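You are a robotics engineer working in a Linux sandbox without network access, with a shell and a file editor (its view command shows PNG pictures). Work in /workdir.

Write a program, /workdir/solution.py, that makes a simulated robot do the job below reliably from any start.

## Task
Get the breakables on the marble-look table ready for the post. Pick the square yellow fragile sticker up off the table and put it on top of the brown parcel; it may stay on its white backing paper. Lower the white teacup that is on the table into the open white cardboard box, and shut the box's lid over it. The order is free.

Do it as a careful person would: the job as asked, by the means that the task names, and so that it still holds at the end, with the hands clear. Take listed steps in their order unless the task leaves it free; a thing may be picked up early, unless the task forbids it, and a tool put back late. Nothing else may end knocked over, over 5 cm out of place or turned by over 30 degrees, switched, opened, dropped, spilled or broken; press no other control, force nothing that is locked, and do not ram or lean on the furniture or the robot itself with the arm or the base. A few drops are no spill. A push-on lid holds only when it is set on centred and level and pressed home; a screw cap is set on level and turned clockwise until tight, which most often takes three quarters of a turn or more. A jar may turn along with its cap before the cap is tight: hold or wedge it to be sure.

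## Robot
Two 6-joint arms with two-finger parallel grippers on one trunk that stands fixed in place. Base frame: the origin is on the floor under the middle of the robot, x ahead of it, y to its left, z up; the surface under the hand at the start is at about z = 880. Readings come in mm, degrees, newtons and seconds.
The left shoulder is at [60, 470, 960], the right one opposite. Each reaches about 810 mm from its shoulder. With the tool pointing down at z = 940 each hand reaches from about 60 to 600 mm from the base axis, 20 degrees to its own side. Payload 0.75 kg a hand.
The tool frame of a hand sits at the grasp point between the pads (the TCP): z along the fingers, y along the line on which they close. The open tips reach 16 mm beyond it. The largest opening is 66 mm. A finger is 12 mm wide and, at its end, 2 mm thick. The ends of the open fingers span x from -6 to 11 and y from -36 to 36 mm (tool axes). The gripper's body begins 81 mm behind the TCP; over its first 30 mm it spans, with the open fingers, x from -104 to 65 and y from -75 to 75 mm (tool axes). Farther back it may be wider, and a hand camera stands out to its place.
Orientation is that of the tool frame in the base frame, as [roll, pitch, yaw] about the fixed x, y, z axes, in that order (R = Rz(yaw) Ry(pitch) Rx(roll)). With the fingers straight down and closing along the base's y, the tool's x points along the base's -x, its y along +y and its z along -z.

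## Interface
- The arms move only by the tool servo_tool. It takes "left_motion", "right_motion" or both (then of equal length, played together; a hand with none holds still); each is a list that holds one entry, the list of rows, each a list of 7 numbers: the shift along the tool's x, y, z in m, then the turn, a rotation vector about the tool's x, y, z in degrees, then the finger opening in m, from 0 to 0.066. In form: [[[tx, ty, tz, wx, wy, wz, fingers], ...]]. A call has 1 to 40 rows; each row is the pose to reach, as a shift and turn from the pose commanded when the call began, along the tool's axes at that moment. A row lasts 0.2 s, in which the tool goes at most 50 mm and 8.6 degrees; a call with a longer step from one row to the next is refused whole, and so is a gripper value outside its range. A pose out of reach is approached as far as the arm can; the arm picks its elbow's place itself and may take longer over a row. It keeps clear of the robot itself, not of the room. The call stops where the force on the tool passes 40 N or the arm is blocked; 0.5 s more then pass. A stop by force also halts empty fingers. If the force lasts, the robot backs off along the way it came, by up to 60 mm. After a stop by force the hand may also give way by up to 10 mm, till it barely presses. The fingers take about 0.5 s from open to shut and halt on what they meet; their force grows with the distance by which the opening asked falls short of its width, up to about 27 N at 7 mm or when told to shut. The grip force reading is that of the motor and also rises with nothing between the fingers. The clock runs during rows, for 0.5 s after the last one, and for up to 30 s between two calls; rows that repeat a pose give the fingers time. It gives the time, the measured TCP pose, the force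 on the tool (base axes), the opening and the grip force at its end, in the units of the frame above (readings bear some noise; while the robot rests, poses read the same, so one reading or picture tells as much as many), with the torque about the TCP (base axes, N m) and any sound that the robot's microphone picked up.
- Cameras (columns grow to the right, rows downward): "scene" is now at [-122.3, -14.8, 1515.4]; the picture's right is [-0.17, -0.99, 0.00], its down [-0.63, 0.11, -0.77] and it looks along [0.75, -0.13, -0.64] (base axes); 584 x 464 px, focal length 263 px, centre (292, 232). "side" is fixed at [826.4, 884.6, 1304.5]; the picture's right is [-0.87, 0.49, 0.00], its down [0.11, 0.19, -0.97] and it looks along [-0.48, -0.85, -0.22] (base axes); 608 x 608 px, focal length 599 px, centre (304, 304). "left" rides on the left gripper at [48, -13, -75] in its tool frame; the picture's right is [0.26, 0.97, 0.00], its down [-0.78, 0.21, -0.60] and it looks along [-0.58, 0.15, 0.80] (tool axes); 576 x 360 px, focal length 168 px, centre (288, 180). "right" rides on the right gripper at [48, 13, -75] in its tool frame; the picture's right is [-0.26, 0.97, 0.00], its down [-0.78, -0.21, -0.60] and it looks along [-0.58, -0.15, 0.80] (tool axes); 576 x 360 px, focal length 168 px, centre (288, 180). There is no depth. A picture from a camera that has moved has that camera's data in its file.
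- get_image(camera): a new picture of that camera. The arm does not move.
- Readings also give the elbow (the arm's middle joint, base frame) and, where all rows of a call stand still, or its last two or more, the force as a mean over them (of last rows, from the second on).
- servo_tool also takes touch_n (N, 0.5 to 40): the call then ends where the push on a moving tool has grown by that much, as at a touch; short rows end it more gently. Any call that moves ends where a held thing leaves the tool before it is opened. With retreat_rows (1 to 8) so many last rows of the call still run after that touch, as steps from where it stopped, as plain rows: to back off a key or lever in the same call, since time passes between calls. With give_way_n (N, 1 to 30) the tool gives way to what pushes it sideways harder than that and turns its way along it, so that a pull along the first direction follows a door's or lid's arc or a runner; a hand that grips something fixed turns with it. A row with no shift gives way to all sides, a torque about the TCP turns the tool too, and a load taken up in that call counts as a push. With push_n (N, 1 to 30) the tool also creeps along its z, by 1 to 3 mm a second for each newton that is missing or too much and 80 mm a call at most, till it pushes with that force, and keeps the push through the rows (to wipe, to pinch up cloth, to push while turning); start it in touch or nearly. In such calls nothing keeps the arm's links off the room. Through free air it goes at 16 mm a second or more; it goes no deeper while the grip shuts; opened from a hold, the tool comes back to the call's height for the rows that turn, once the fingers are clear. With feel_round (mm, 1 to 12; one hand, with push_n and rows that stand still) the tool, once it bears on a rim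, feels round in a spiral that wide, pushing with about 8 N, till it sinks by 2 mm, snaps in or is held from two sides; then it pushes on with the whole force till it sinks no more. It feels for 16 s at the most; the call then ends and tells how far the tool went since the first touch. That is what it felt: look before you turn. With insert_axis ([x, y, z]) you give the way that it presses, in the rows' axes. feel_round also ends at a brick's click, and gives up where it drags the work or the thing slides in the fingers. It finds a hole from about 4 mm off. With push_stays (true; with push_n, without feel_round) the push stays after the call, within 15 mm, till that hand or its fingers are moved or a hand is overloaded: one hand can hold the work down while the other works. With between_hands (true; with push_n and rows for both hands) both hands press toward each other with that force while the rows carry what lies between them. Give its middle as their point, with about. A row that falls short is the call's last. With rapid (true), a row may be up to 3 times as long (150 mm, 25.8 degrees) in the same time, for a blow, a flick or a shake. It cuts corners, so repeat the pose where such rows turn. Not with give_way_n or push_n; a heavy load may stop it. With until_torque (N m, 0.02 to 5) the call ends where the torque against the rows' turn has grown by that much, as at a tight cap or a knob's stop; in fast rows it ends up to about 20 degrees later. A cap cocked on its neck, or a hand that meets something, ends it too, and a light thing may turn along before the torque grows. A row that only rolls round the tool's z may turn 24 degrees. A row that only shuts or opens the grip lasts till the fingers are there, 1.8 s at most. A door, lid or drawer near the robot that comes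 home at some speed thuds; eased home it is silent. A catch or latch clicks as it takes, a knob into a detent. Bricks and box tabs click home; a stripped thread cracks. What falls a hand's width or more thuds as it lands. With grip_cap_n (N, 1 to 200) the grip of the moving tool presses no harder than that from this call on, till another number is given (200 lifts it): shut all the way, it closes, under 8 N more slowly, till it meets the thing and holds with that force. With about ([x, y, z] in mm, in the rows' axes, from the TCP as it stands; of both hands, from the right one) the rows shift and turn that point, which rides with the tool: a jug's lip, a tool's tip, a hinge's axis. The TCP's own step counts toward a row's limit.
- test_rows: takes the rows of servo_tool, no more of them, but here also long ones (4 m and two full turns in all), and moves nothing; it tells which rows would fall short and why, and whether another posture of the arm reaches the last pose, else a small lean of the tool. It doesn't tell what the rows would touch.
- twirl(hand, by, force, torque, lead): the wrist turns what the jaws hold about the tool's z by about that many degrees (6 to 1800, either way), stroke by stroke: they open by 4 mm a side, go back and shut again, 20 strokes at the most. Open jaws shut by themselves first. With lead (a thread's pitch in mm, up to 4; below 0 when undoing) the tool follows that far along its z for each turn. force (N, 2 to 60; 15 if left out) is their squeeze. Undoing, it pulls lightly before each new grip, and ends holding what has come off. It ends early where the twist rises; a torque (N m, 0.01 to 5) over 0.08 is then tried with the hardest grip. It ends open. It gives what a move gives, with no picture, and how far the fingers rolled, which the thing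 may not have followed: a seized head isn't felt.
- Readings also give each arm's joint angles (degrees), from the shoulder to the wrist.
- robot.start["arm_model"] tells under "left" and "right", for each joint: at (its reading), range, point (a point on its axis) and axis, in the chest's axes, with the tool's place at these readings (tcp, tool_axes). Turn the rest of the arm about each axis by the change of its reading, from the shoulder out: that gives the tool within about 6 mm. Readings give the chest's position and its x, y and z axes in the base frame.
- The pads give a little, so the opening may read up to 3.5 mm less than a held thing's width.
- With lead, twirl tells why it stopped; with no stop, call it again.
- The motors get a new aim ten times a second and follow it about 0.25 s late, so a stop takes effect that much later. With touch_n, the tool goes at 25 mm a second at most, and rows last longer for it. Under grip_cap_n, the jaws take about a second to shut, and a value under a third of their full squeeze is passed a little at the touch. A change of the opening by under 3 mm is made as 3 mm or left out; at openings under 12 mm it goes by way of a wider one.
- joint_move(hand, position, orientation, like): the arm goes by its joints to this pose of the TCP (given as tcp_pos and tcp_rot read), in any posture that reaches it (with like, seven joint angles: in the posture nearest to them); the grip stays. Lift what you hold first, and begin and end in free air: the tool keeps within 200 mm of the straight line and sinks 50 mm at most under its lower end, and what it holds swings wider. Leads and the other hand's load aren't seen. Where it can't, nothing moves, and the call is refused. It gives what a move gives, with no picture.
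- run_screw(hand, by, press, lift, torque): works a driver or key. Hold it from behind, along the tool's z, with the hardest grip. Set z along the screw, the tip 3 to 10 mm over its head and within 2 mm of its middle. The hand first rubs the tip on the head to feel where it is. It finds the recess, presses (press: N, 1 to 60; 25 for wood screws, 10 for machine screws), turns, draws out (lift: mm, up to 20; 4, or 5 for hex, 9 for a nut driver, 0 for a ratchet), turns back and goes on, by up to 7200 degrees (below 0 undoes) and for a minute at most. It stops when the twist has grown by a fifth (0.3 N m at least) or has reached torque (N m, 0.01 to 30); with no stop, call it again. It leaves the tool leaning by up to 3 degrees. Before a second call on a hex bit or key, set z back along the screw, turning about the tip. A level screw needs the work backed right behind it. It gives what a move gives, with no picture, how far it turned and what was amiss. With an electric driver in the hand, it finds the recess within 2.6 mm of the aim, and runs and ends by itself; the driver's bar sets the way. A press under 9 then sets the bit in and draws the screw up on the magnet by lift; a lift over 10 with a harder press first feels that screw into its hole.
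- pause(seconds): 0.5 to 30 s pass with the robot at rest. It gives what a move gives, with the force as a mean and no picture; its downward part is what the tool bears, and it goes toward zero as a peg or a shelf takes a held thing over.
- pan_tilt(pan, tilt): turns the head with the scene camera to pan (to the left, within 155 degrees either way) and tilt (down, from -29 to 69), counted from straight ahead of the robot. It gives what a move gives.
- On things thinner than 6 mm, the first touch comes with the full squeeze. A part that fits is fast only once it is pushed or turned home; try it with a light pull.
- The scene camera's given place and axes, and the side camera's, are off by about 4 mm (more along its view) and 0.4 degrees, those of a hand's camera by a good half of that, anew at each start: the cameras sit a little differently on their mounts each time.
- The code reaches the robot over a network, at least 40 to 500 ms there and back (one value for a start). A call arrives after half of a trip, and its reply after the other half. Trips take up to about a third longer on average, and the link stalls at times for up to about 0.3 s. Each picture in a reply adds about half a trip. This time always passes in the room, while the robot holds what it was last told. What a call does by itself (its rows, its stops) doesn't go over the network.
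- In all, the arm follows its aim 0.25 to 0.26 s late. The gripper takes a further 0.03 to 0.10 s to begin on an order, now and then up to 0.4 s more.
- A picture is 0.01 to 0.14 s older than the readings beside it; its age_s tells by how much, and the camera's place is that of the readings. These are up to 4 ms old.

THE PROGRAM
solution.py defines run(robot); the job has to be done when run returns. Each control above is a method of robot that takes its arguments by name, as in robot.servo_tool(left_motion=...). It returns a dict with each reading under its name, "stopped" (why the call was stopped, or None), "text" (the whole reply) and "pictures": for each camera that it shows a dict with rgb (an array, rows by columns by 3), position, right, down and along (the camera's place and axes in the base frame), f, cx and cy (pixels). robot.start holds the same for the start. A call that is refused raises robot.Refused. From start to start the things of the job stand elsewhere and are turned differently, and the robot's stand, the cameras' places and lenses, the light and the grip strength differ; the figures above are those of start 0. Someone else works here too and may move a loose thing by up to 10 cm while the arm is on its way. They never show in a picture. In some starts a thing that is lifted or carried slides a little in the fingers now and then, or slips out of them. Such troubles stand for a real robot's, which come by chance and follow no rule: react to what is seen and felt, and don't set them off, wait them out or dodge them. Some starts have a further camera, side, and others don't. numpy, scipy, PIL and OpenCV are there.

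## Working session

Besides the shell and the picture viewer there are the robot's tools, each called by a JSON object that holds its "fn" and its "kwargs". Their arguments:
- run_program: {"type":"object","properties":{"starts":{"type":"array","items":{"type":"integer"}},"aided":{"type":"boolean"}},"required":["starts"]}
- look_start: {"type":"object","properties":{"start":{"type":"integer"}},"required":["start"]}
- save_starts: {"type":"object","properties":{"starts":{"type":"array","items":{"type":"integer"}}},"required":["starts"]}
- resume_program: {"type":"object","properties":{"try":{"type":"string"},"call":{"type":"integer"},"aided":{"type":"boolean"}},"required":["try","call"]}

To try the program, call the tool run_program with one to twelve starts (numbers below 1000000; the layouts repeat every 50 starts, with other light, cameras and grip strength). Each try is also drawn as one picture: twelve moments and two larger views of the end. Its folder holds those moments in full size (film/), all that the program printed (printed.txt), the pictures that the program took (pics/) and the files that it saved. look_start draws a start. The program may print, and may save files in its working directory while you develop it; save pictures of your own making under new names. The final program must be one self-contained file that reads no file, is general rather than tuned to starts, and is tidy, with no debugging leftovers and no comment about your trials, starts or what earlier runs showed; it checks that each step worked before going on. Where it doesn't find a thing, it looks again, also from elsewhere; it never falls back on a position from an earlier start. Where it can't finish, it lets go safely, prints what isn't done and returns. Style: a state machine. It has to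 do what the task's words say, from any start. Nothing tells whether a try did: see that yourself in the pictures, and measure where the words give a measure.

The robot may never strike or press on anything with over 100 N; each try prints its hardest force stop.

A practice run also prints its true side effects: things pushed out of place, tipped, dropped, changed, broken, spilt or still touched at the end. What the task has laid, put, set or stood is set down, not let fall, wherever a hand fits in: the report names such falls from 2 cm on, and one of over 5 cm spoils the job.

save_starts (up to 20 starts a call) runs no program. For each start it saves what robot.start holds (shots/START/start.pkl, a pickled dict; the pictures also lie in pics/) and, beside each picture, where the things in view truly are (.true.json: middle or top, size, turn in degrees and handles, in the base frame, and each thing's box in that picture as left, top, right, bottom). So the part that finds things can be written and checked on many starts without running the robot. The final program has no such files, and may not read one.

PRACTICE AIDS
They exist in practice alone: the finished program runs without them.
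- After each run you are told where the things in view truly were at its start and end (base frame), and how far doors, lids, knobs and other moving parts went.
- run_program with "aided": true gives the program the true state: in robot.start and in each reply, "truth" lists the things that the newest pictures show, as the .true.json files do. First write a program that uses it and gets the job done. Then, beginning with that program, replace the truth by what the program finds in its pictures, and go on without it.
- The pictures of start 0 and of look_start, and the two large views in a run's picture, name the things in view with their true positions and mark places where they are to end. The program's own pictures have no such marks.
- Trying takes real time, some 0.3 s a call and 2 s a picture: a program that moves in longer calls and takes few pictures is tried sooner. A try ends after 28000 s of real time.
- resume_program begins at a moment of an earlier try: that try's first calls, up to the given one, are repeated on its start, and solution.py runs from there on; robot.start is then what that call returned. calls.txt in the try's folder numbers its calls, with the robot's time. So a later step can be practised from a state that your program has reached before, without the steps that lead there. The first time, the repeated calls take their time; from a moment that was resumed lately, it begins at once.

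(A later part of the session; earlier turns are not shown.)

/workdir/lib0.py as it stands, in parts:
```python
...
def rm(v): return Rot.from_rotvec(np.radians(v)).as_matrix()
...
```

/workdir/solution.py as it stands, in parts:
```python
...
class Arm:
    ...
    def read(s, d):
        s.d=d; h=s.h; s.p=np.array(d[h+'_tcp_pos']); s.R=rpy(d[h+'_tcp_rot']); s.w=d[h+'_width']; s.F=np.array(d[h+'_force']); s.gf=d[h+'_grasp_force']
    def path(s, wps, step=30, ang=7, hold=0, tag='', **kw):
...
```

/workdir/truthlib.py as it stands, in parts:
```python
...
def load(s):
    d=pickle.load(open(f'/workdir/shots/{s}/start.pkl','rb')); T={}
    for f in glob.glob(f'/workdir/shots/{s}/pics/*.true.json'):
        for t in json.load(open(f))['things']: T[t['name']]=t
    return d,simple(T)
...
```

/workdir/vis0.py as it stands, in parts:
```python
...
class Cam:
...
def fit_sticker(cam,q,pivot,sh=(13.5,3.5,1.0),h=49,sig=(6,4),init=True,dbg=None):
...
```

```bash
cd /workdir
mkdir -p src; cat > src/head.py <<'E'
"""Put the fragile sticker on the parcel, lower the teacup into the mailer box and shut its lid.

Lengths are in mm and angles in degrees, in the robot's base frame. The place of a thing on the
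table is [x, y, yaw]. Things are found by fitting edge models to pictures: roughly with the head
camera, then closely with the camera of the hand that is about to touch them.
"""
import itertools

import cv2
import numpy as np
from scipy.ndimage import map_coordinates
from scipy.optimize import least_squares
from scipy.spatial.transform import Rotation

TABLE = 880.0
UP = np.array([0.0, 0.0, 1.0])

STICKER_HALF = 49.0
STICKER_CORNER = 71.5
PARCEL = np.array([118.0, 179.0, 94.0])
CUP_RADIUS, CUP_HEIGHT, CUP_HANDLE = 43.0, 62.0, 69.0
BOX = np.array([160.0, 130.0, 75.0])
BOX_WALL = 3.0
HINGE = np.array([0.0, 65.0, 76.0])
LID_LENGTH, LID_FLAP, LID_TAB, LID_OPEN = 133.0, 24.0, 36.0, 105.0
TAPE_RADIUS, TAPE_HEIGHT = 54.0, 48.0


class Setback(Exception):
    """A step did not turn out as planned; the state machine looks again and retries."""


E
cat > src/core.py <<'E'
# ---------------------------------------------------------------- geometry

def turn(axis, degrees):
    """Rotation about the x, y or z axis; an array of angles gives an array of rotations."""
    angle = np.radians(np.asarray(degrees, float))
    i = "xyz".index(axis)
    j, k = (i + 1) % 3, (i + 2) % 3
    m = np.zeros(angle.shape + (3, 3))
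    m[..., i, i] = 1
    m[..., j, j] = m[..., k, k] = np.cos(angle)
    m[..., k, j] = np.sin(angle)
    m[..., j, k] = -np.sin(angle)
    return m


def from_vector(degrees):
    return Rotation.from_rotvec(degrees, degrees=True).as_matrix()


def to_vector(rotation):
    return Rotation.from_matrix(rotation).as_rotvec(degrees=True)


def apply(rotation, vector):
    return (rotation @ np.asarray(vector, float)[..., None])[..., 0]


def wrap(degrees, period=360):
    return (np.asarray(degrees) + period / 2) % period - period / 2


def heading(degrees):
    return turn("z", degrees)[..., 0]


def bearing(vector):
    return np.degrees(np.arctan2(vector[..., 1], vector[..., 0]))


def on_table(place, points=(0, 0, 0)):
    """Points given in a thing's own frame, in the base frame."""
    return np.asarray(points, float) @ turn("z", place[2]).T + [place[0], place[1], TABLE]


def on_lid(angle, points):
    """Points of the lid (along the hinge, from the hinge, out of its top) in the box's frame."""
    return (np.asarray(points, float) * [1, -1, 1]) @ turn("x", -angle).T + HINGE


def leaning(azimuth, tilt, roll):
    """Tool axes whose fingers point down, lean by tilt toward azimuth and are rolled about z."""
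    return turn("z", azimuth) @ turn("y", 180 - np.asarray(tilt, float)) @ turn("z", roll)


def combinations(*choices):
    return [values.ravel() for values in np.meshgrid(*choices, indexing="ij")]


# ---------------------------------------------------------------- obstacles

class Block:
    def __init__(self, centre, axes, size):
        self.centre, self.axes, self.half = centre, axes, np.asarray(size, float) / 2

    def distance(self, points):
        gap = np.abs((points - self.centre) @ self.axes) - self.half
        return np.linalg.norm(np.maximum(gap, 0), axis=-1) + np.minimum(gap.max(-1), 0)


class Drum:
    def __init__(self, place, radius, height):
        self.centre, self.radius, self.top = np.asarray(place[:2]), radius, TABLE + height

    def distance(self, points):
        side = np.linalg.norm(points[..., :2] - self.centre, axis=-1) - self.radius
        above = points[..., 2] - self.top
        outside = np.hypot(np.maximum(side, 0), np.maximum(above, 0))
        return outside + np.minimum(np.maximum(side, above), 0)


def block_at(place, centre, size):
    return Block(on_table(place, centre), turn("z", place[2]), size)


def lid_blocks(box, angle):
    axes = turn("z", box[2]) @ turn("x", -angle)
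    parts = [((0, LID_LENGTH / 2, 1 - LID_FLAP / 2), (BOX[0] + 6, LID_LENGTH, LID_FLAP + 2)),
             ((0, LID_LENGTH - 2, -LID_TAB / 2), (32, 4, LID_TAB))]
    return [Block(on_table(box, on_lid(angle, centre)), axes, size) for centre, size in parts]


class World:
    """What is known of the table: the places of the things and the angle of the lid."""

    def __init__(self):
        self.places = {}
        self.lid = LID_OPEN

    def obstacles(self, without=()):
        found = []
        for name, place in self.places.items():
            if name in without:
                continue
            if name == "parcel":
                found.append(block_at(place, PARCEL * UP / 2, PARCEL))
            elif name == "box":
                found.append(block_at(place, BOX * UP / 2, BOX))
            elif name == "cup":
                found += [Drum(place, CUP_RADIUS, CUP_HEIGHT), block_at(place, (55, 0, 38), (30, 12, 40))]
            elif name == "tape":
                found.append(Drum(place, TAPE_RADIUS, TAPE_HEIGHT))
        if "box" in self.places and "lid" not in without:
            found += lid_blocks(self.places["box"], self.lid)
        return found


# ---------------------------------------------------------------- arms

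# Spheres (x, y, z, radius) that cover the hand, in the tool's frame. A finger's y counts from its pad.
FINGER_SPHERES = np.array([(x, r - 1, z, r) for z, r, xs in [
    (13, 3, (-1, 6)), (4, 4.5, (-3, 7)), (-10, 6.5, (-5, 2.5, 10)), (-27, 9.5, (-8, 3, 15)),
    (-45, 13, (-10, 5, 20)), (-66, 14, (-7, 13))] for x in xs], float)
BODY_SPHERES = np.array(
    [(x, y, -91, 16) for x in (-11, 16) for y in np.linspace(-63, 63, 9)]
    + [(-84, 0, -109, 31), (-50, 0, -118, 24)]
    + [(-4, 0, z, 37) for z in (-125, -150, -175, -200)], float)
FOREARM_SPHERES = np.array([(30, 35), (60, 35), (90, 35), (125, 25), (160, 22), (200, 22), (240, 30)], float)
TIP = np.array([2.5, 0.0, 16.0])


class Arm:
    """One arm. Its joints are [yaw, shoulder, elbow, forearm roll, wrist bend, hand roll].

    Plans are made in true joint angles. These differ from the motors' readings by `offset`,
    which the hand's camera measures, and the readings trail the command by a friction lag.
    """

    LOW = np.array([-120.0, -85.0, 0.0, -165.0, 12.0, -168.0])
    HIGH = np.array([120.0, 78.0, 160.0, 165.0, 121.0, 168.0])

    def __init__(self, robot, side):
        self.robot, self.side = robot, side
        model = robot.start["arm_model"][side]
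        joints = np.array(model["point"], float)
        self.shoulder = joints[1] + robot.start["chest position"]
        self.upper = np.linalg.norm(joints[3] - joints[1])
        self.fore = np.linalg.norm(joints[5] - joints[3])
        self.hand = np.linalg.norm(model["tcp"] - joints[5])
        self.offset = np.zeros(6)
        self.lag_rising = np.array([0.3, 0.1, 0.5, -0.1, 0.0, 0.2])
        self.lag_falling = np.array([0.0, -1.6, 0.0, -0.3, -0.4, -0.1])
        self.read(robot.start)
        self.aim = self.reading.copy()
        self.opening = min(self.width, 66.0)
        self.home = self.reading.copy()
        self.eye = np.array([48.0, -13.0 if side == "left" else 13.0, -75.0])

    def read(self, reply):
        position = np.array(reply[self.side + "_tcp_pos"], float)
        axes = Rotation.from_euler("xyz", reply[self.side + "_tcp_rot"], degrees=True).as_matrix()
        self.reading = self.solve(position, axes)[0]
        self.force = np.array(reply[self.side + "_force"], float)
        self.width = reply[self.side + "_width"]
        self.text = reply["text"]

    @property
    def joints(self):
        return self.reading + self.offset

    def links(self, q):
        """Wrist position, forearm axes and tool axes."""
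        yaw = turn("z", q[..., 0])
        forearm = yaw @ turn("y", q[..., 1] + q[..., 2])
        wrist = self.shoulder + self.upper * (yaw @ turn("y", q[..., 1]))[..., 2] + self.fore * forearm[..., 2]
        return wrist, forearm, forearm @ turn("z", q[..., 3]) @ turn("y", q[..., 4]) @ turn("z", q[..., 5])

    def pose(self, q=None):
        wrist, _, axes = self.links(self.joints if q is None else np.asarray(q))
        return wrist + self.hand * axes[..., 2], axes

    def solve(self, position, axes):
        """Joints for a pose, and the room left to the nearest limit (mm of reach or degrees)."""
        v = position - self.hand * axes[..., 2] - self.shoulder
        span = np.linalg.norm(v, axis=-1)
        elbow = np.arccos(np.clip((span ** 2 - self.upper ** 2 - self.fore ** 2) / (2 * self.upper * self.fore), -1, 1))
        lift = np.arctan2(np.hypot(v[..., 0], v[..., 1]), v[..., 2])
        lift = lift - np.arctan2(self.fore * np.sin(elbow), self.upper + self.fore * np.cos(elbow))
        yaw, lift, elbow = bearing(v), np.degrees(lift), np.degrees(elbow)
        m = np.swapaxes(turn("z", yaw) @ turn("y", lift + elbow), -1, -2) @ axes
        q = np.stack([yaw, lift, elbow, bearing(m[..., :, 2]), np.degrees(np.arccos(np.clip(m[..., 2, 2], -1, 1))),
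                      bearing(m[..., 2, :] * [-1, 1, 1])], -1)
        room = np.minimum(q - self.LOW, self.HIGH - q)[..., [0, 1, 3, 4, 5]].min(-1)
        return q, np.minimum(room, np.minimum(self.upper + self.fore - 4 - span, self.HIGH[2] - elbow))

    def spheres(self, q, opening, fingers=True):
        """Centres and radii of the spheres that cover the hand and the forearm."""
        parts = [BODY_SPHERES, [[*self.eye, 17]]]
        if fingers:
            finger = FINGER_SPHERES + [0, opening / 2, 0, 0]
            parts += [finger, finger * [1, -1, 1, 1]]
        local = np.vstack(parts)
        wrist, forearm, axes = self.links(q)
        hand = (local[:, :3] + UP * self.hand) @ np.swapaxes(axes, -1, -2)
        arm = -FOREARM_SPHERES[:, :1] * forearm[..., None, :, 2]
        return wrist[..., None, :] + np.concatenate([hand, arm], -2), np.r_[local[:, 3], FOREARM_SPHERES[:, 1]]

    def clearance(self, q, opening, obstacles, fingers=True, floor=TABLE):
        """Least gap to the obstacles and to the floor, which the fingers alone may touch."""
        centres, radii = self.spheres(q, opening, fingers)
        gap = (centres[..., 2] - radii - floor)[..., radii > 15].min(-1)
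        for obstacle in obstacles:
            gap = np.minimum(gap, (obstacle.distance(centres) - radii).min(-1))
        return gap

    def between(self, start, end, step=22.0):
        """Joint angles from start to end, at most step mm and 6 degrees of the tool apart."""
        dense = np.linspace(start, end, 13)
        position, axes = self.pose(dense)
        shift = np.linalg.norm(np.diff(position, axis=0), axis=1).max()
        angle = np.linalg.norm(to_vector(np.swapaxes(axes[:-1], 1, 2) @ axes[1:]), axis=1).max()
        count = int(np.ceil(12 * max(shift / step, angle / 5, 1e-3)))
        return np.linspace(start, end, count + 1)[1:]

    def line(self, position, axes=None, step=8.0, about=(0, 0, 0)):
        """Joint angles along which the tool's point `about` goes straight to its place in the given pose."""
        here, facing = self.pose()
        axes = facing if axes is None else axes
        spin = to_vector(facing.T @ axes)
        start, end = here + facing @ about, position + axes @ about
        count = int(np.ceil(max(np.linalg.norm(end - start) / step, np.linalg.norm(spin) / 4, 1e-3)))
        share = np.arange(1, count + 1)[:, None] / count
        facings = facing @ from_vector(share * spin)
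        path, room = self.solve(start + share * (end - start) - facings @ np.asarray(about, float), facings)
        if room.min() < -6:
            raise Setback("the %s hand cannot reach that far" % self.side)
        return path

    def follow(self, path, opening=None, hold=0, free=True, **options):
        """Run through the joint angles, leading the joints by their friction. True if stopped."""
        readings = np.vstack([self.reading, np.asarray(path) - self.offset])
        lag, aims = self.aim - self.reading, []
        turned_at, rising = self.reading.copy(), np.zeros(6)
        for reading in readings[1:]:
            moved = reading - turned_at
            going = np.abs(moved) > 0.06
            rising = np.where(going, np.sign(moved), rising)
            turned_at = np.where(going, reading, turned_at)
            lag = np.where(rising > 0, self.lag_rising, np.where(rising < 0, self.lag_falling, lag))
            aims.append(reading + lag)
        openings = np.linspace(self.opening, self.opening if opening is None else opening, len(aims) + 1)[1:]
        before = self.reading
        stopped = self.command(aims + aims[-1:] * hold, list(openings) + [openings[-1]] * hold, **options)
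        if free and not stopped:
            sliding = (self.reading - before) * rising > 0.15
            error = self.aim - self.reading - np.where(rising > 0, self.lag_rising, self.lag_falling)
            change = np.clip(np.where(sliding, error, 0), -1.5, 1.5)
            self.lag_rising += change * np.where(rising > 0, 1, 0.7)
            self.lag_falling += change * np.where(rising < 0, 1, 0.7)
        return stopped

    def command(self, aims, openings, **options):
        """Send joint aims as rows, split where a step is too long for one row. True if stopped."""
        steps, last = [], self.aim
        for aim, opening in zip(aims, openings):
            (p0, p1), (r0, r1) = self.pose([last, aim])
            parts = int(max(np.linalg.norm(p1 - p0) / 42, np.linalg.norm(to_vector(r0.T @ r1)) / 7.5)) + 1
            steps += [(q, opening) for q in np.linspace(last, aim, parts + 1)[1:]]
            last = aim
        for first in range(0, len(steps), 40):
            chunk = steps[first:first + 40]
            origin, frame = self.pose(self.aim)
            positions, axes = self.pose([q for q, _ in chunk])
            rows = np.column_stack([(positions - origin) @ frame / 1000, to_vector(frame.T @ axes),
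                                    np.clip([w / 1000 for _, w in chunk], 0, 0.066)])
            reply = self.robot.servo_tool(**{self.side + "_motion": [rows.tolist()]}, **options)
            self.read(reply)
            if reply["stopped"]:
                self.aim, self.opening = self.aim_after_stop(chunk)
                return True
            self.aim, self.opening = chunk[-1]
        return False

    def aim_after_stop(self, chunk):
        """After a stop the command lies on the rows' way, as far along as the tool got."""
        way = np.vstack([np.linspace(a, b, 20) for a, b in
                         zip([self.aim] + [q for q, _ in chunk], [q for q, _ in chunk])])
        nearest = np.linalg.norm(self.pose(way)[0] - self.pose(self.reading)[0], axis=1).argmin()
        return way[nearest], chunk[nearest // 20][1]

    def grip(self, opening, hold=3, **options):
        self.command([self.aim] * (hold + 1), [opening] * (hold + 1), **options)

    def move(self, position, axes=None, opening=None, step=8.0, tolerance=2.0, **options):
        """Go straight to a pose in free air and correct until the tool is there."""
        axes = self.pose()[1] if axes is None else axes
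        for _ in range(4):
            if self.follow(self.line(position, axes, step), opening, **options):
                raise Setback("the %s hand met something on its way" % self.side)
            if np.linalg.norm(self.pose()[0] - position) < tolerance:
                break

    def route(self, goal, opening, obstacles):
        """A clear way to the goal's joint angles: straight, or else with the shoulder raised."""
        start = self.joints
        shoulder = np.eye(6)[1]
        best = None
        for up, down in sorted(itertools.product((0, 8, 16, 26, 38, 52), repeat=2), key=sum):
            corners = [start, start - up * shoulder, goal - down * shoulder, goal]
            path = np.vstack([self.between(a, b) for a, b in zip(corners, corners[1:]) if np.abs(a - b).max() > 0]
                             or [goal])
            gap = self.clearance(path, opening, obstacles)
            position = self.pose(path)[0]
            gap = np.minimum(gap, position[:, 2] - TABLE - 25)
            from_ends = np.minimum(np.linalg.norm(position - self.pose(start)[0], axis=1),
                                   np.linalg.norm(position - position[-1], axis=1))
            wanted = np.minimum(45, min(gap[0], gap[-1], 25) - 3 + 0.3 * from_ends)
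            spare = (gap - wanted).min()
            if best is None or spare > best[0] + 2:
                best = spare, path, gap.min()
            if spare >= 0:
                break
        if best[0] < 0 and best[2] < 3:
            raise Setback("no clear way for the %s arm" % self.side)
        return best[1]

    def travel(self, goal, opening, obstacles):
        if self.follow(self.route(goal, max(opening, self.opening), obstacles), opening):
            raise Setback("the %s arm met something on its way" % self.side)


E
cat > src/dev.py <<'E'
# ---- dev helpers
import builtins, pickle, time
np.set_printoptions(precision=1, suppress=True, linewidth=200)
_log=[]
def print(*a):
    if not _log: _log.append(open('log.txt','w'))
    builtins.print(*a,file=_log[0],flush=True)
_cmd=Arm.command
def _command(self,aims,openings,**o):
    s=_cmd(self,aims,openings,**o); L=self.text.split('\n')
    print(f"[{self.side[0]} {L[0]}] n={len(aims)} p={self.pose()[0]} q={self.joints.round()} lag={self.aim-self.reading} F={self.force} w={self.width}",o or '',[l[:150] for l in L if not l.startswith(('t:','left_','right_','chest','head','left joints','right joints'))] or '')
    return s
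Arm.command=_command
def simple(T):
    T={t['name']:t for t in T}; o={}
    if 'fragile sticker' in T:
        st=T['fragile sticker']; c=np.array(st['own_corners']); v=c[1]-c[3]
        o['sticker']=np.array([*st['centre'][:2],np.degrees(np.arctan2(v[1],v[0]))])
    if 'small parcel' in T: p=T['small parcel']; o['parcel']=np.array([*p['centre'][:2],p['yaw']])
    if 'teacup' in T:
        c=T['teacup']; a=np.radians(c['yaw']); o['cup']=np.array([c['centre'][0]-13*np.cos(a),c['centre'][1]-13*np.sin(a),c['yaw']])
    if 'white mailer box lid' in T:
        l=T['white mailer box lid']; ax=l['axis']; yaw=np.degrees(np.arctan2(-ax[1],-ax[0])); b=T.get('mailer box') or T.get('white mailer box')
        if b: o['box']=np.array([*(b.get('centre') or b['top'])[:2],b['yaw']])
        else: a=np.radians(yaw); o['box']=np.array([l['pivot'][0]+65*np.sin(a),l['pivot'][1]-65*np.cos(a),yaw])
    if 'roll of warning tape' in T: o['tape']=np.array([*T['roll of warning tape']['centre'][:2],0])
    return o
def true_world(d):
    w=World(); w.places=simple(d['truth']); return w
def brief(d):
    T={t['name']:t for t in d['truth']}; o=[]
    for n in('teacup','mailer box'):
        if n in T: o.append(f"{n} {T[n]['centre']} yaw {T[n]['yaw']} tilt {T[n]['tilt']} z {T[n]['foot_top_z']}")
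    if 'white mailer box lid' in T: o.append(f"lid {T['white mailer box lid']['now']}")
    print('   TRUTH',*o)
E
cat > e6.py <<'E'
def run(robot):
    L=Arm(robot,'left'); W=true_world(robot.start); obs=W.obstacles(); c=on_table(W.places['sticker']); rng=np.random.default_rng(2); out=[]
    az0=bearing(c-L.shoulder)
    while len(out)<26:
        R=leaning(az0+rng.uniform(-50,50),rng.uniform(0,50),rng.uniform(-180,180))
        v=np.array([-.12,0,1])*rng.uniform(130,220)
        p=c-R@(L.eye+v); q,room=L.solve(p,R)
        if room<5 or L.clearance(q,66,obs)<25 or p[2]<930: continue
        L.travel(q,66,obs); print('  err',L.pose()[0]-p); L.move(p,R); print('  err',L.pose()[0]-p)
        d=robot.get_image(camera='left'); W=true_world(d); obs=W.obstacles() if 'parcel' in W.places else obs
        out.append((L.reading.copy(),d['pictures']['left'],W.places.get('sticker')))
    pickle.dump(out,open('views.pkl','wb'))
E
cat src/head.py src/core.py src/dev.py e6.py > solution.py
```

```text
(no output)
```

{"fn": "run_program", "kwargs": {"starts": [14,31], "aided": true}}

```text
start 14: the program ran to its end; ended at 186 s after 112 calls; force stops 0; side effects: none; picture: runs/012_start14/film.png
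truly, at the start (base frame, mm): fragile sticker middle [500.0, -30.0, 883.0], its own corners [[548.0, 21.0, 884.0], [450.0, 16.0, 895.0], [452.0, -81.0, 884.0], [551.0, -77.0, 893.0]], 100% lying open; small parcel middle [319.0, -136.0, 927.0], turned 105.0 degrees; teacup middle [323.0, -375.0, 911.0], turned 169.0 degrees; white mailer box top [547.0, -484.0, 882.0], turned 3.0 degrees; white mailer box lid middle [542.0, -401.0, 1033.0], turned to 105.0 degrees (shut 0.0, open 115.0); mailer box middle [547.0, -484.0, 917.0], turned 3.0 degrees
truly, at the end (base frame, mm): fragile sticker middle [500.0, -30.0, 883.0], its own corners [[548.0, 21.0, 884.0], [450.0, 16.0, 895.0], [452.0, -81.0, 884.0], [551.0, -77.0, 893.0]], 100% lying open; small parcel middle [319.0, -136.0, 927.0], turned 105.0 degrees; teacup middle [323.0, -375.0, 911.0], turned 169.0 degrees; white mailer box top [547.0, -484.0, 882.0], turned 3.0 degrees; white mailer box lid middle [542.0, -401.0, 1033.0], turned to 105.0 degrees (shut 0.0, open 115.0); white backing paper middle [500.0, -30.0, 883.0], its own corners [[550.0, 23.0, 885.0], [448.0, 18.0, 895.0], [450.0, -84.0, 885.0], [553.0, -79.0, 894.0]], 100% lying open; roll of warning tape middle [705.0, 264.0, 904.0], turned -90.0 degrees; mailer box middle [547.0, -484.0, 917.0], turned 3.0 degrees
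truly, parts that move: white mailer box lid turns from 0 (shut) to 115 (open) degrees: 105 at the start, 105 to 105 on the way, 105 at the end

start 31: the program ran to its end; ended at 194 s after 120 calls; force stops 0; side effects: none; picture: runs/012_start31/film.png
truly, at the start (base frame, mm): fragile sticker middle [500.0, -30.0, 883.0], its own corners [[548.0, 21.0, 884.0], [450.0, 16.0, 895.0], [452.0, -81.0, 884.0], [551.0, -77.0, 893.0]], 100% lying open; small parcel middle [298.0, -55.0, 927.0], turned 80.0 degrees; teacup middle [331.0, -485.0, 911.0], turned -94.0 degrees; white mailer box lid middle [515.0, -374.0, 1033.0], turned to 105.0 degrees (shut 0.0, open 115.0); mailer box middle [533.0, -455.0, 917.0], turned 12.0 degrees
truly, at the end (base frame, mm): fragile sticker middle [500.0, -30.0, 883.0], its own corners [[548.0, 21.0, 884.0], [450.0, 16.0, 895.0], [452.0, -81.0, 884.0], [551.0, -77.0, 893.0]], 100% lying open; small parcel middle [298.0, -55.0, 927.0], turned 80.0 degrees; teacup middle [331.0, -485.0, 911.0], turned -94.0 degrees; white mailer box lid middle [515.0, -374.0, 1033.0], turned to 105.0 degrees (shut 0.0, open 115.0); white backing paper middle [500.0, -30.0, 883.0], its own corners [[550.0, 23.0, 885.0], [448.0, 18.0, 895.0], [450.0, -84.0, 885.0], [553.0, -79.0, 894.0]], 100% lying open; roll of warning tape middle [705.0, 204.0, 904.0], turned -90.0 degrees; mailer box middle [533.0, -455.0, 917.0], turned 12.0 degrees
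truly, parts that move: white mailer box lid turns from 0 (shut) to 115 (open) degrees: 105 at the start, 105 to 105 on the way, 105 at the end
```

```bash
cd /workdir; grep err runs/012_start14/log.txt | head -24 | paste - - ; cat > t4.py <<'E'
exec(open('src/head.py').read()); exec(open('src/core.py').read()); rm=from_vector; exec(open('vis0.py').read())
import pickle, truthlib
np.set_printoptions(precision=1,suppress=True,linewidth=170)
class Rb: pass
for s in(14,31):
    r=Rb(); r.start=truthlib.load(s)[0]; L=Arm(r,'left'); Q=[];X=[]
    for q,pic,st in pickle.load(open(f'runs/012_start{s}/views.pkl','rb')):
        p,R=L.pose(q); cam=Cam(pic)
        with np.errstate(all='ignore'): x,n,e=fit_sticker(cam,st,p)
        if n<36 or e>.6: continue
        qt=L.solve(p+x[:3],rm(x[3:])@R)[0]; Q.append(q);X.append(x)
        if s==14: print(q.round(),x,'dq',qt-q)
    Q=np.array(Q);X=np.array(X); p0,R0=L.pose(Q)
    def res(z):
        p,R=L.pose(Q+z[:6]); return np.c_[p-p0-X[:,:3]+R@z[6:9],to_vector(R@np.swapaxes(R0,1,2))-X[:,3:]]
    z=least_squares(lambda z:np.r_[(res(z)*[1,1,1,4,4,4]).ravel(),z*.5],np.zeros(9)).x
    print(s,len(Q),'raw rms',np.sqrt((X**2).mean(0)),'fit',z,'res',res(z).std(0)); print((cam.p-p)@R, (R.T@cam.R).round(4).tolist())
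E
python3 t4.py 2>/dev/null
```

```text
  err [ 0.3  3.5 -7.3]	  err [ 1.9 -1.8  3.7]
  err [ 3.2 -1.2 -2.6]	  err [ 0.4 -0.7 -0.3]
  err [-2.1  1.8  2.6]	  err [-0.   0.2  6. ]
  err [0.2 0.4 5.7]	  err [ 0.7 -0.5  2.7]
  err [-3.3 -1.  -1.8]	  err [-0.3 -0.8 -0.1]
  err [-1.8 -0.3  1.5]	  err [1.2 0.8 1. ]
  err [ 2.5 -0.1  4.8]	  err [-0.3 -0.5 -1.7]
  err [ 1.8 -1.8  0.8]	  err [-0.1  1.  -3.5]
  err [-0.9 -0.2 -4.3]	  err [-0.4 -0.2  0.7]
  err [-0.6  0.6  2.6]	  err [-0.9  0.1  2.2]
  err [0.1 0.6 4.8]	  err [ 0.8 -0.2  0.2]
  err [-1.9 -1.4 -5.9]	  err [ 0.4  0.7 -1.3]
[-44.  45.  51.  -8.  52. -14.] [-0.2 -4.3 -4.3  0.9 -1.8  0.1] dq [-1.   0.3  0.4  2.6 -1.5 -1.4]
[-47.  44.  47.  -8.  64. 160.] [-2.4  0.1 -6.1  1.5 -1.6  0.3] dq [-1.  -0.4  1.7  2.7 -1.4 -1.3]
[-39.  38.  68. -36.  36.  39.] [-3.8 -6.5 -4.1  1.3 -1.2 -0.1] dq [-1.4  0.3 -0.   3.  -1.3 -2. ]
[-52.  46.  52.   3.  52. 124.] [-1.8 -1.  -6.   0.9 -1.7 -0.1] dq [-0.8 -0.   1.4  2.7 -1.5 -1.4]
[-31.  56.  44. -41.  67. -66.] [-1.  -3.  -4.3  2.8 -1.1 -0.1] dq [-1.1  0.6 -1.5  3.6  0.2 -2.2]
[-47.  44.  46.  -2.  60.   5.] [-1.3 -4.3 -4.6  0.7 -2.   0.3] dq [-1.2 -0.   1.2  2.9 -2.  -1.7]
[-50.  35.  66.  -2.  45. 150.] [-2.1 -0.9 -7.1  1.  -1.6 -0.1] dq [-0.9  0.   1.4  2.9 -1.7 -1.6]
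[-50.  37.  71.  -5.  32. 124.] [-3.6 -3.3 -7.8  1.  -2.  -0.3] dq [-1.2  0.4  1.1  4.3 -2.  -2.9]
[-49.  50.  38.  -2.  63.  49.] [-3.4 -3.7 -5.6  0.8 -2.4  0.5] dq [-1.4 -0.8  2.7  3.4 -3.  -2. ]
[-55.  33.  78.  25.  24.  43.] [-2.  -5.9 -5.8  0.7 -1.7 -0.5] dq [-1.   1.   0.   5.3 -0.7 -4.1]
[-48.  40.  54.   0.  52.  -3.] [-0.4 -4.2 -4.7  0.6 -1.9  0.1] dq [-1.   0.2  0.9  2.8 -1.9 -1.7]
[-39.  57.  25. -15.  80. -74.] [-1.1 -2.  -4.9  1.7 -2.6  0.7] dq [-1.3 -1.4  3.2  3.4 -3.  -0.9]
[-53.  33.  80.  35.  26. -99.] [ 4.4 -3.7 -2.6  0.4 -1.7 -0.6] dq [-0.1  1.  -0.5  3.4 -0.8 -1.9]
[-41.  47.  59. -41.  40. 103.] [-4.7 -4.4 -3.7  1.9 -0.4 -0.6] dq [-1.   0.5 -1.   3.3  0.5 -2.4]
[ -53.   55.   34.   14.   74. -119.] [ 5.  -2.   0.8  1.9 -0.1  0.9] dq [-0.2  3.8 -7.3  1.2  5.   0.3]
[ -58.   36.   70.   35.   45. -110.] [ 4.9 -1.3 -2.2  0.1 -1.8 -0.5] dq [ 0.   0.5  0.5  2.7 -1.6 -1.4]
[-32.  39.  66. -42.  47.  -6.] [-2.5 -5.2 -4.3  1.4 -1.2 -0. ] dq [-1.2  0.1  0.2  2.4 -1.5 -1.3]
[ -44.   49.   48.   -9.   60. -132.] [ 1.  -0.8 -4.4  2.1 -1.2  0.1] dq [-0.8  0.8 -1.   2.9  0.5 -1.4]
[-49.  42.  48.   4.  58. -11.] [ 0.  -3.4 -4.7  0.5 -2.   0.2] dq [-0.9  0.   1.3  2.7 -2.1 -1.6]
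[-32.  47.  49. -33.  66. -75.] [-1.1 -2.6 -4.1  2.3 -1.3  0.2] dq [-1.1  0.2 -0.4  3.2 -0.5 -1.8]
[ -45.   35.   77.  -16.   31. -138.] [ 0.1 -2.3 -5.2  1.7 -0.9 -0.4] dq [-0.7  0.8 -0.7  3.3  0.2 -2. ]
[-41.  45.  55. -31.  52. 131.] [-4.7 -2.8 -5.6  1.9 -0.9 -0.1] dq [-1.2  0.1  0.2  2.8 -0.4 -1.7]
[-41.  54.  38. -19.  58.  23.] [-1.8 -5.2 -3.6  1.7 -1.3  0.3] dq [-1.2  0.8 -1.1  3.1  0.  -2. ]
14 23 raw rms [2.8 3.6 4.9 1.5 1.6 0.4] fit [-0.7 -0.8  0.9  2.4 -0.3 -1.1 -1.3 -1.8  8.1] res [1.4 1.  2.1 0.4 0.6 0.2]
[ 48.5 -12.3 -75.5] [[0.2575, -0.7756, -0.5763], [0.9663, 0.2062, 0.1541], [-0.0007, -0.5966, 0.8026]]
31 22 raw rms [5.5 2.6 2.3 1.7 1.3 1.7] fit [-1.1 -1.4  1.5  3.3 -0.4 -3.5  2.9 -1.   5.6] res [1.5 0.8 1.4 0.4 0.5 0.2]
[ 47.6 -13.5 -74. ] [[0.2566, -0.7758, -0.5764], [0.9665, 0.2053, 0.1539], [-0.001, -0.5966, 0.8025]]
```

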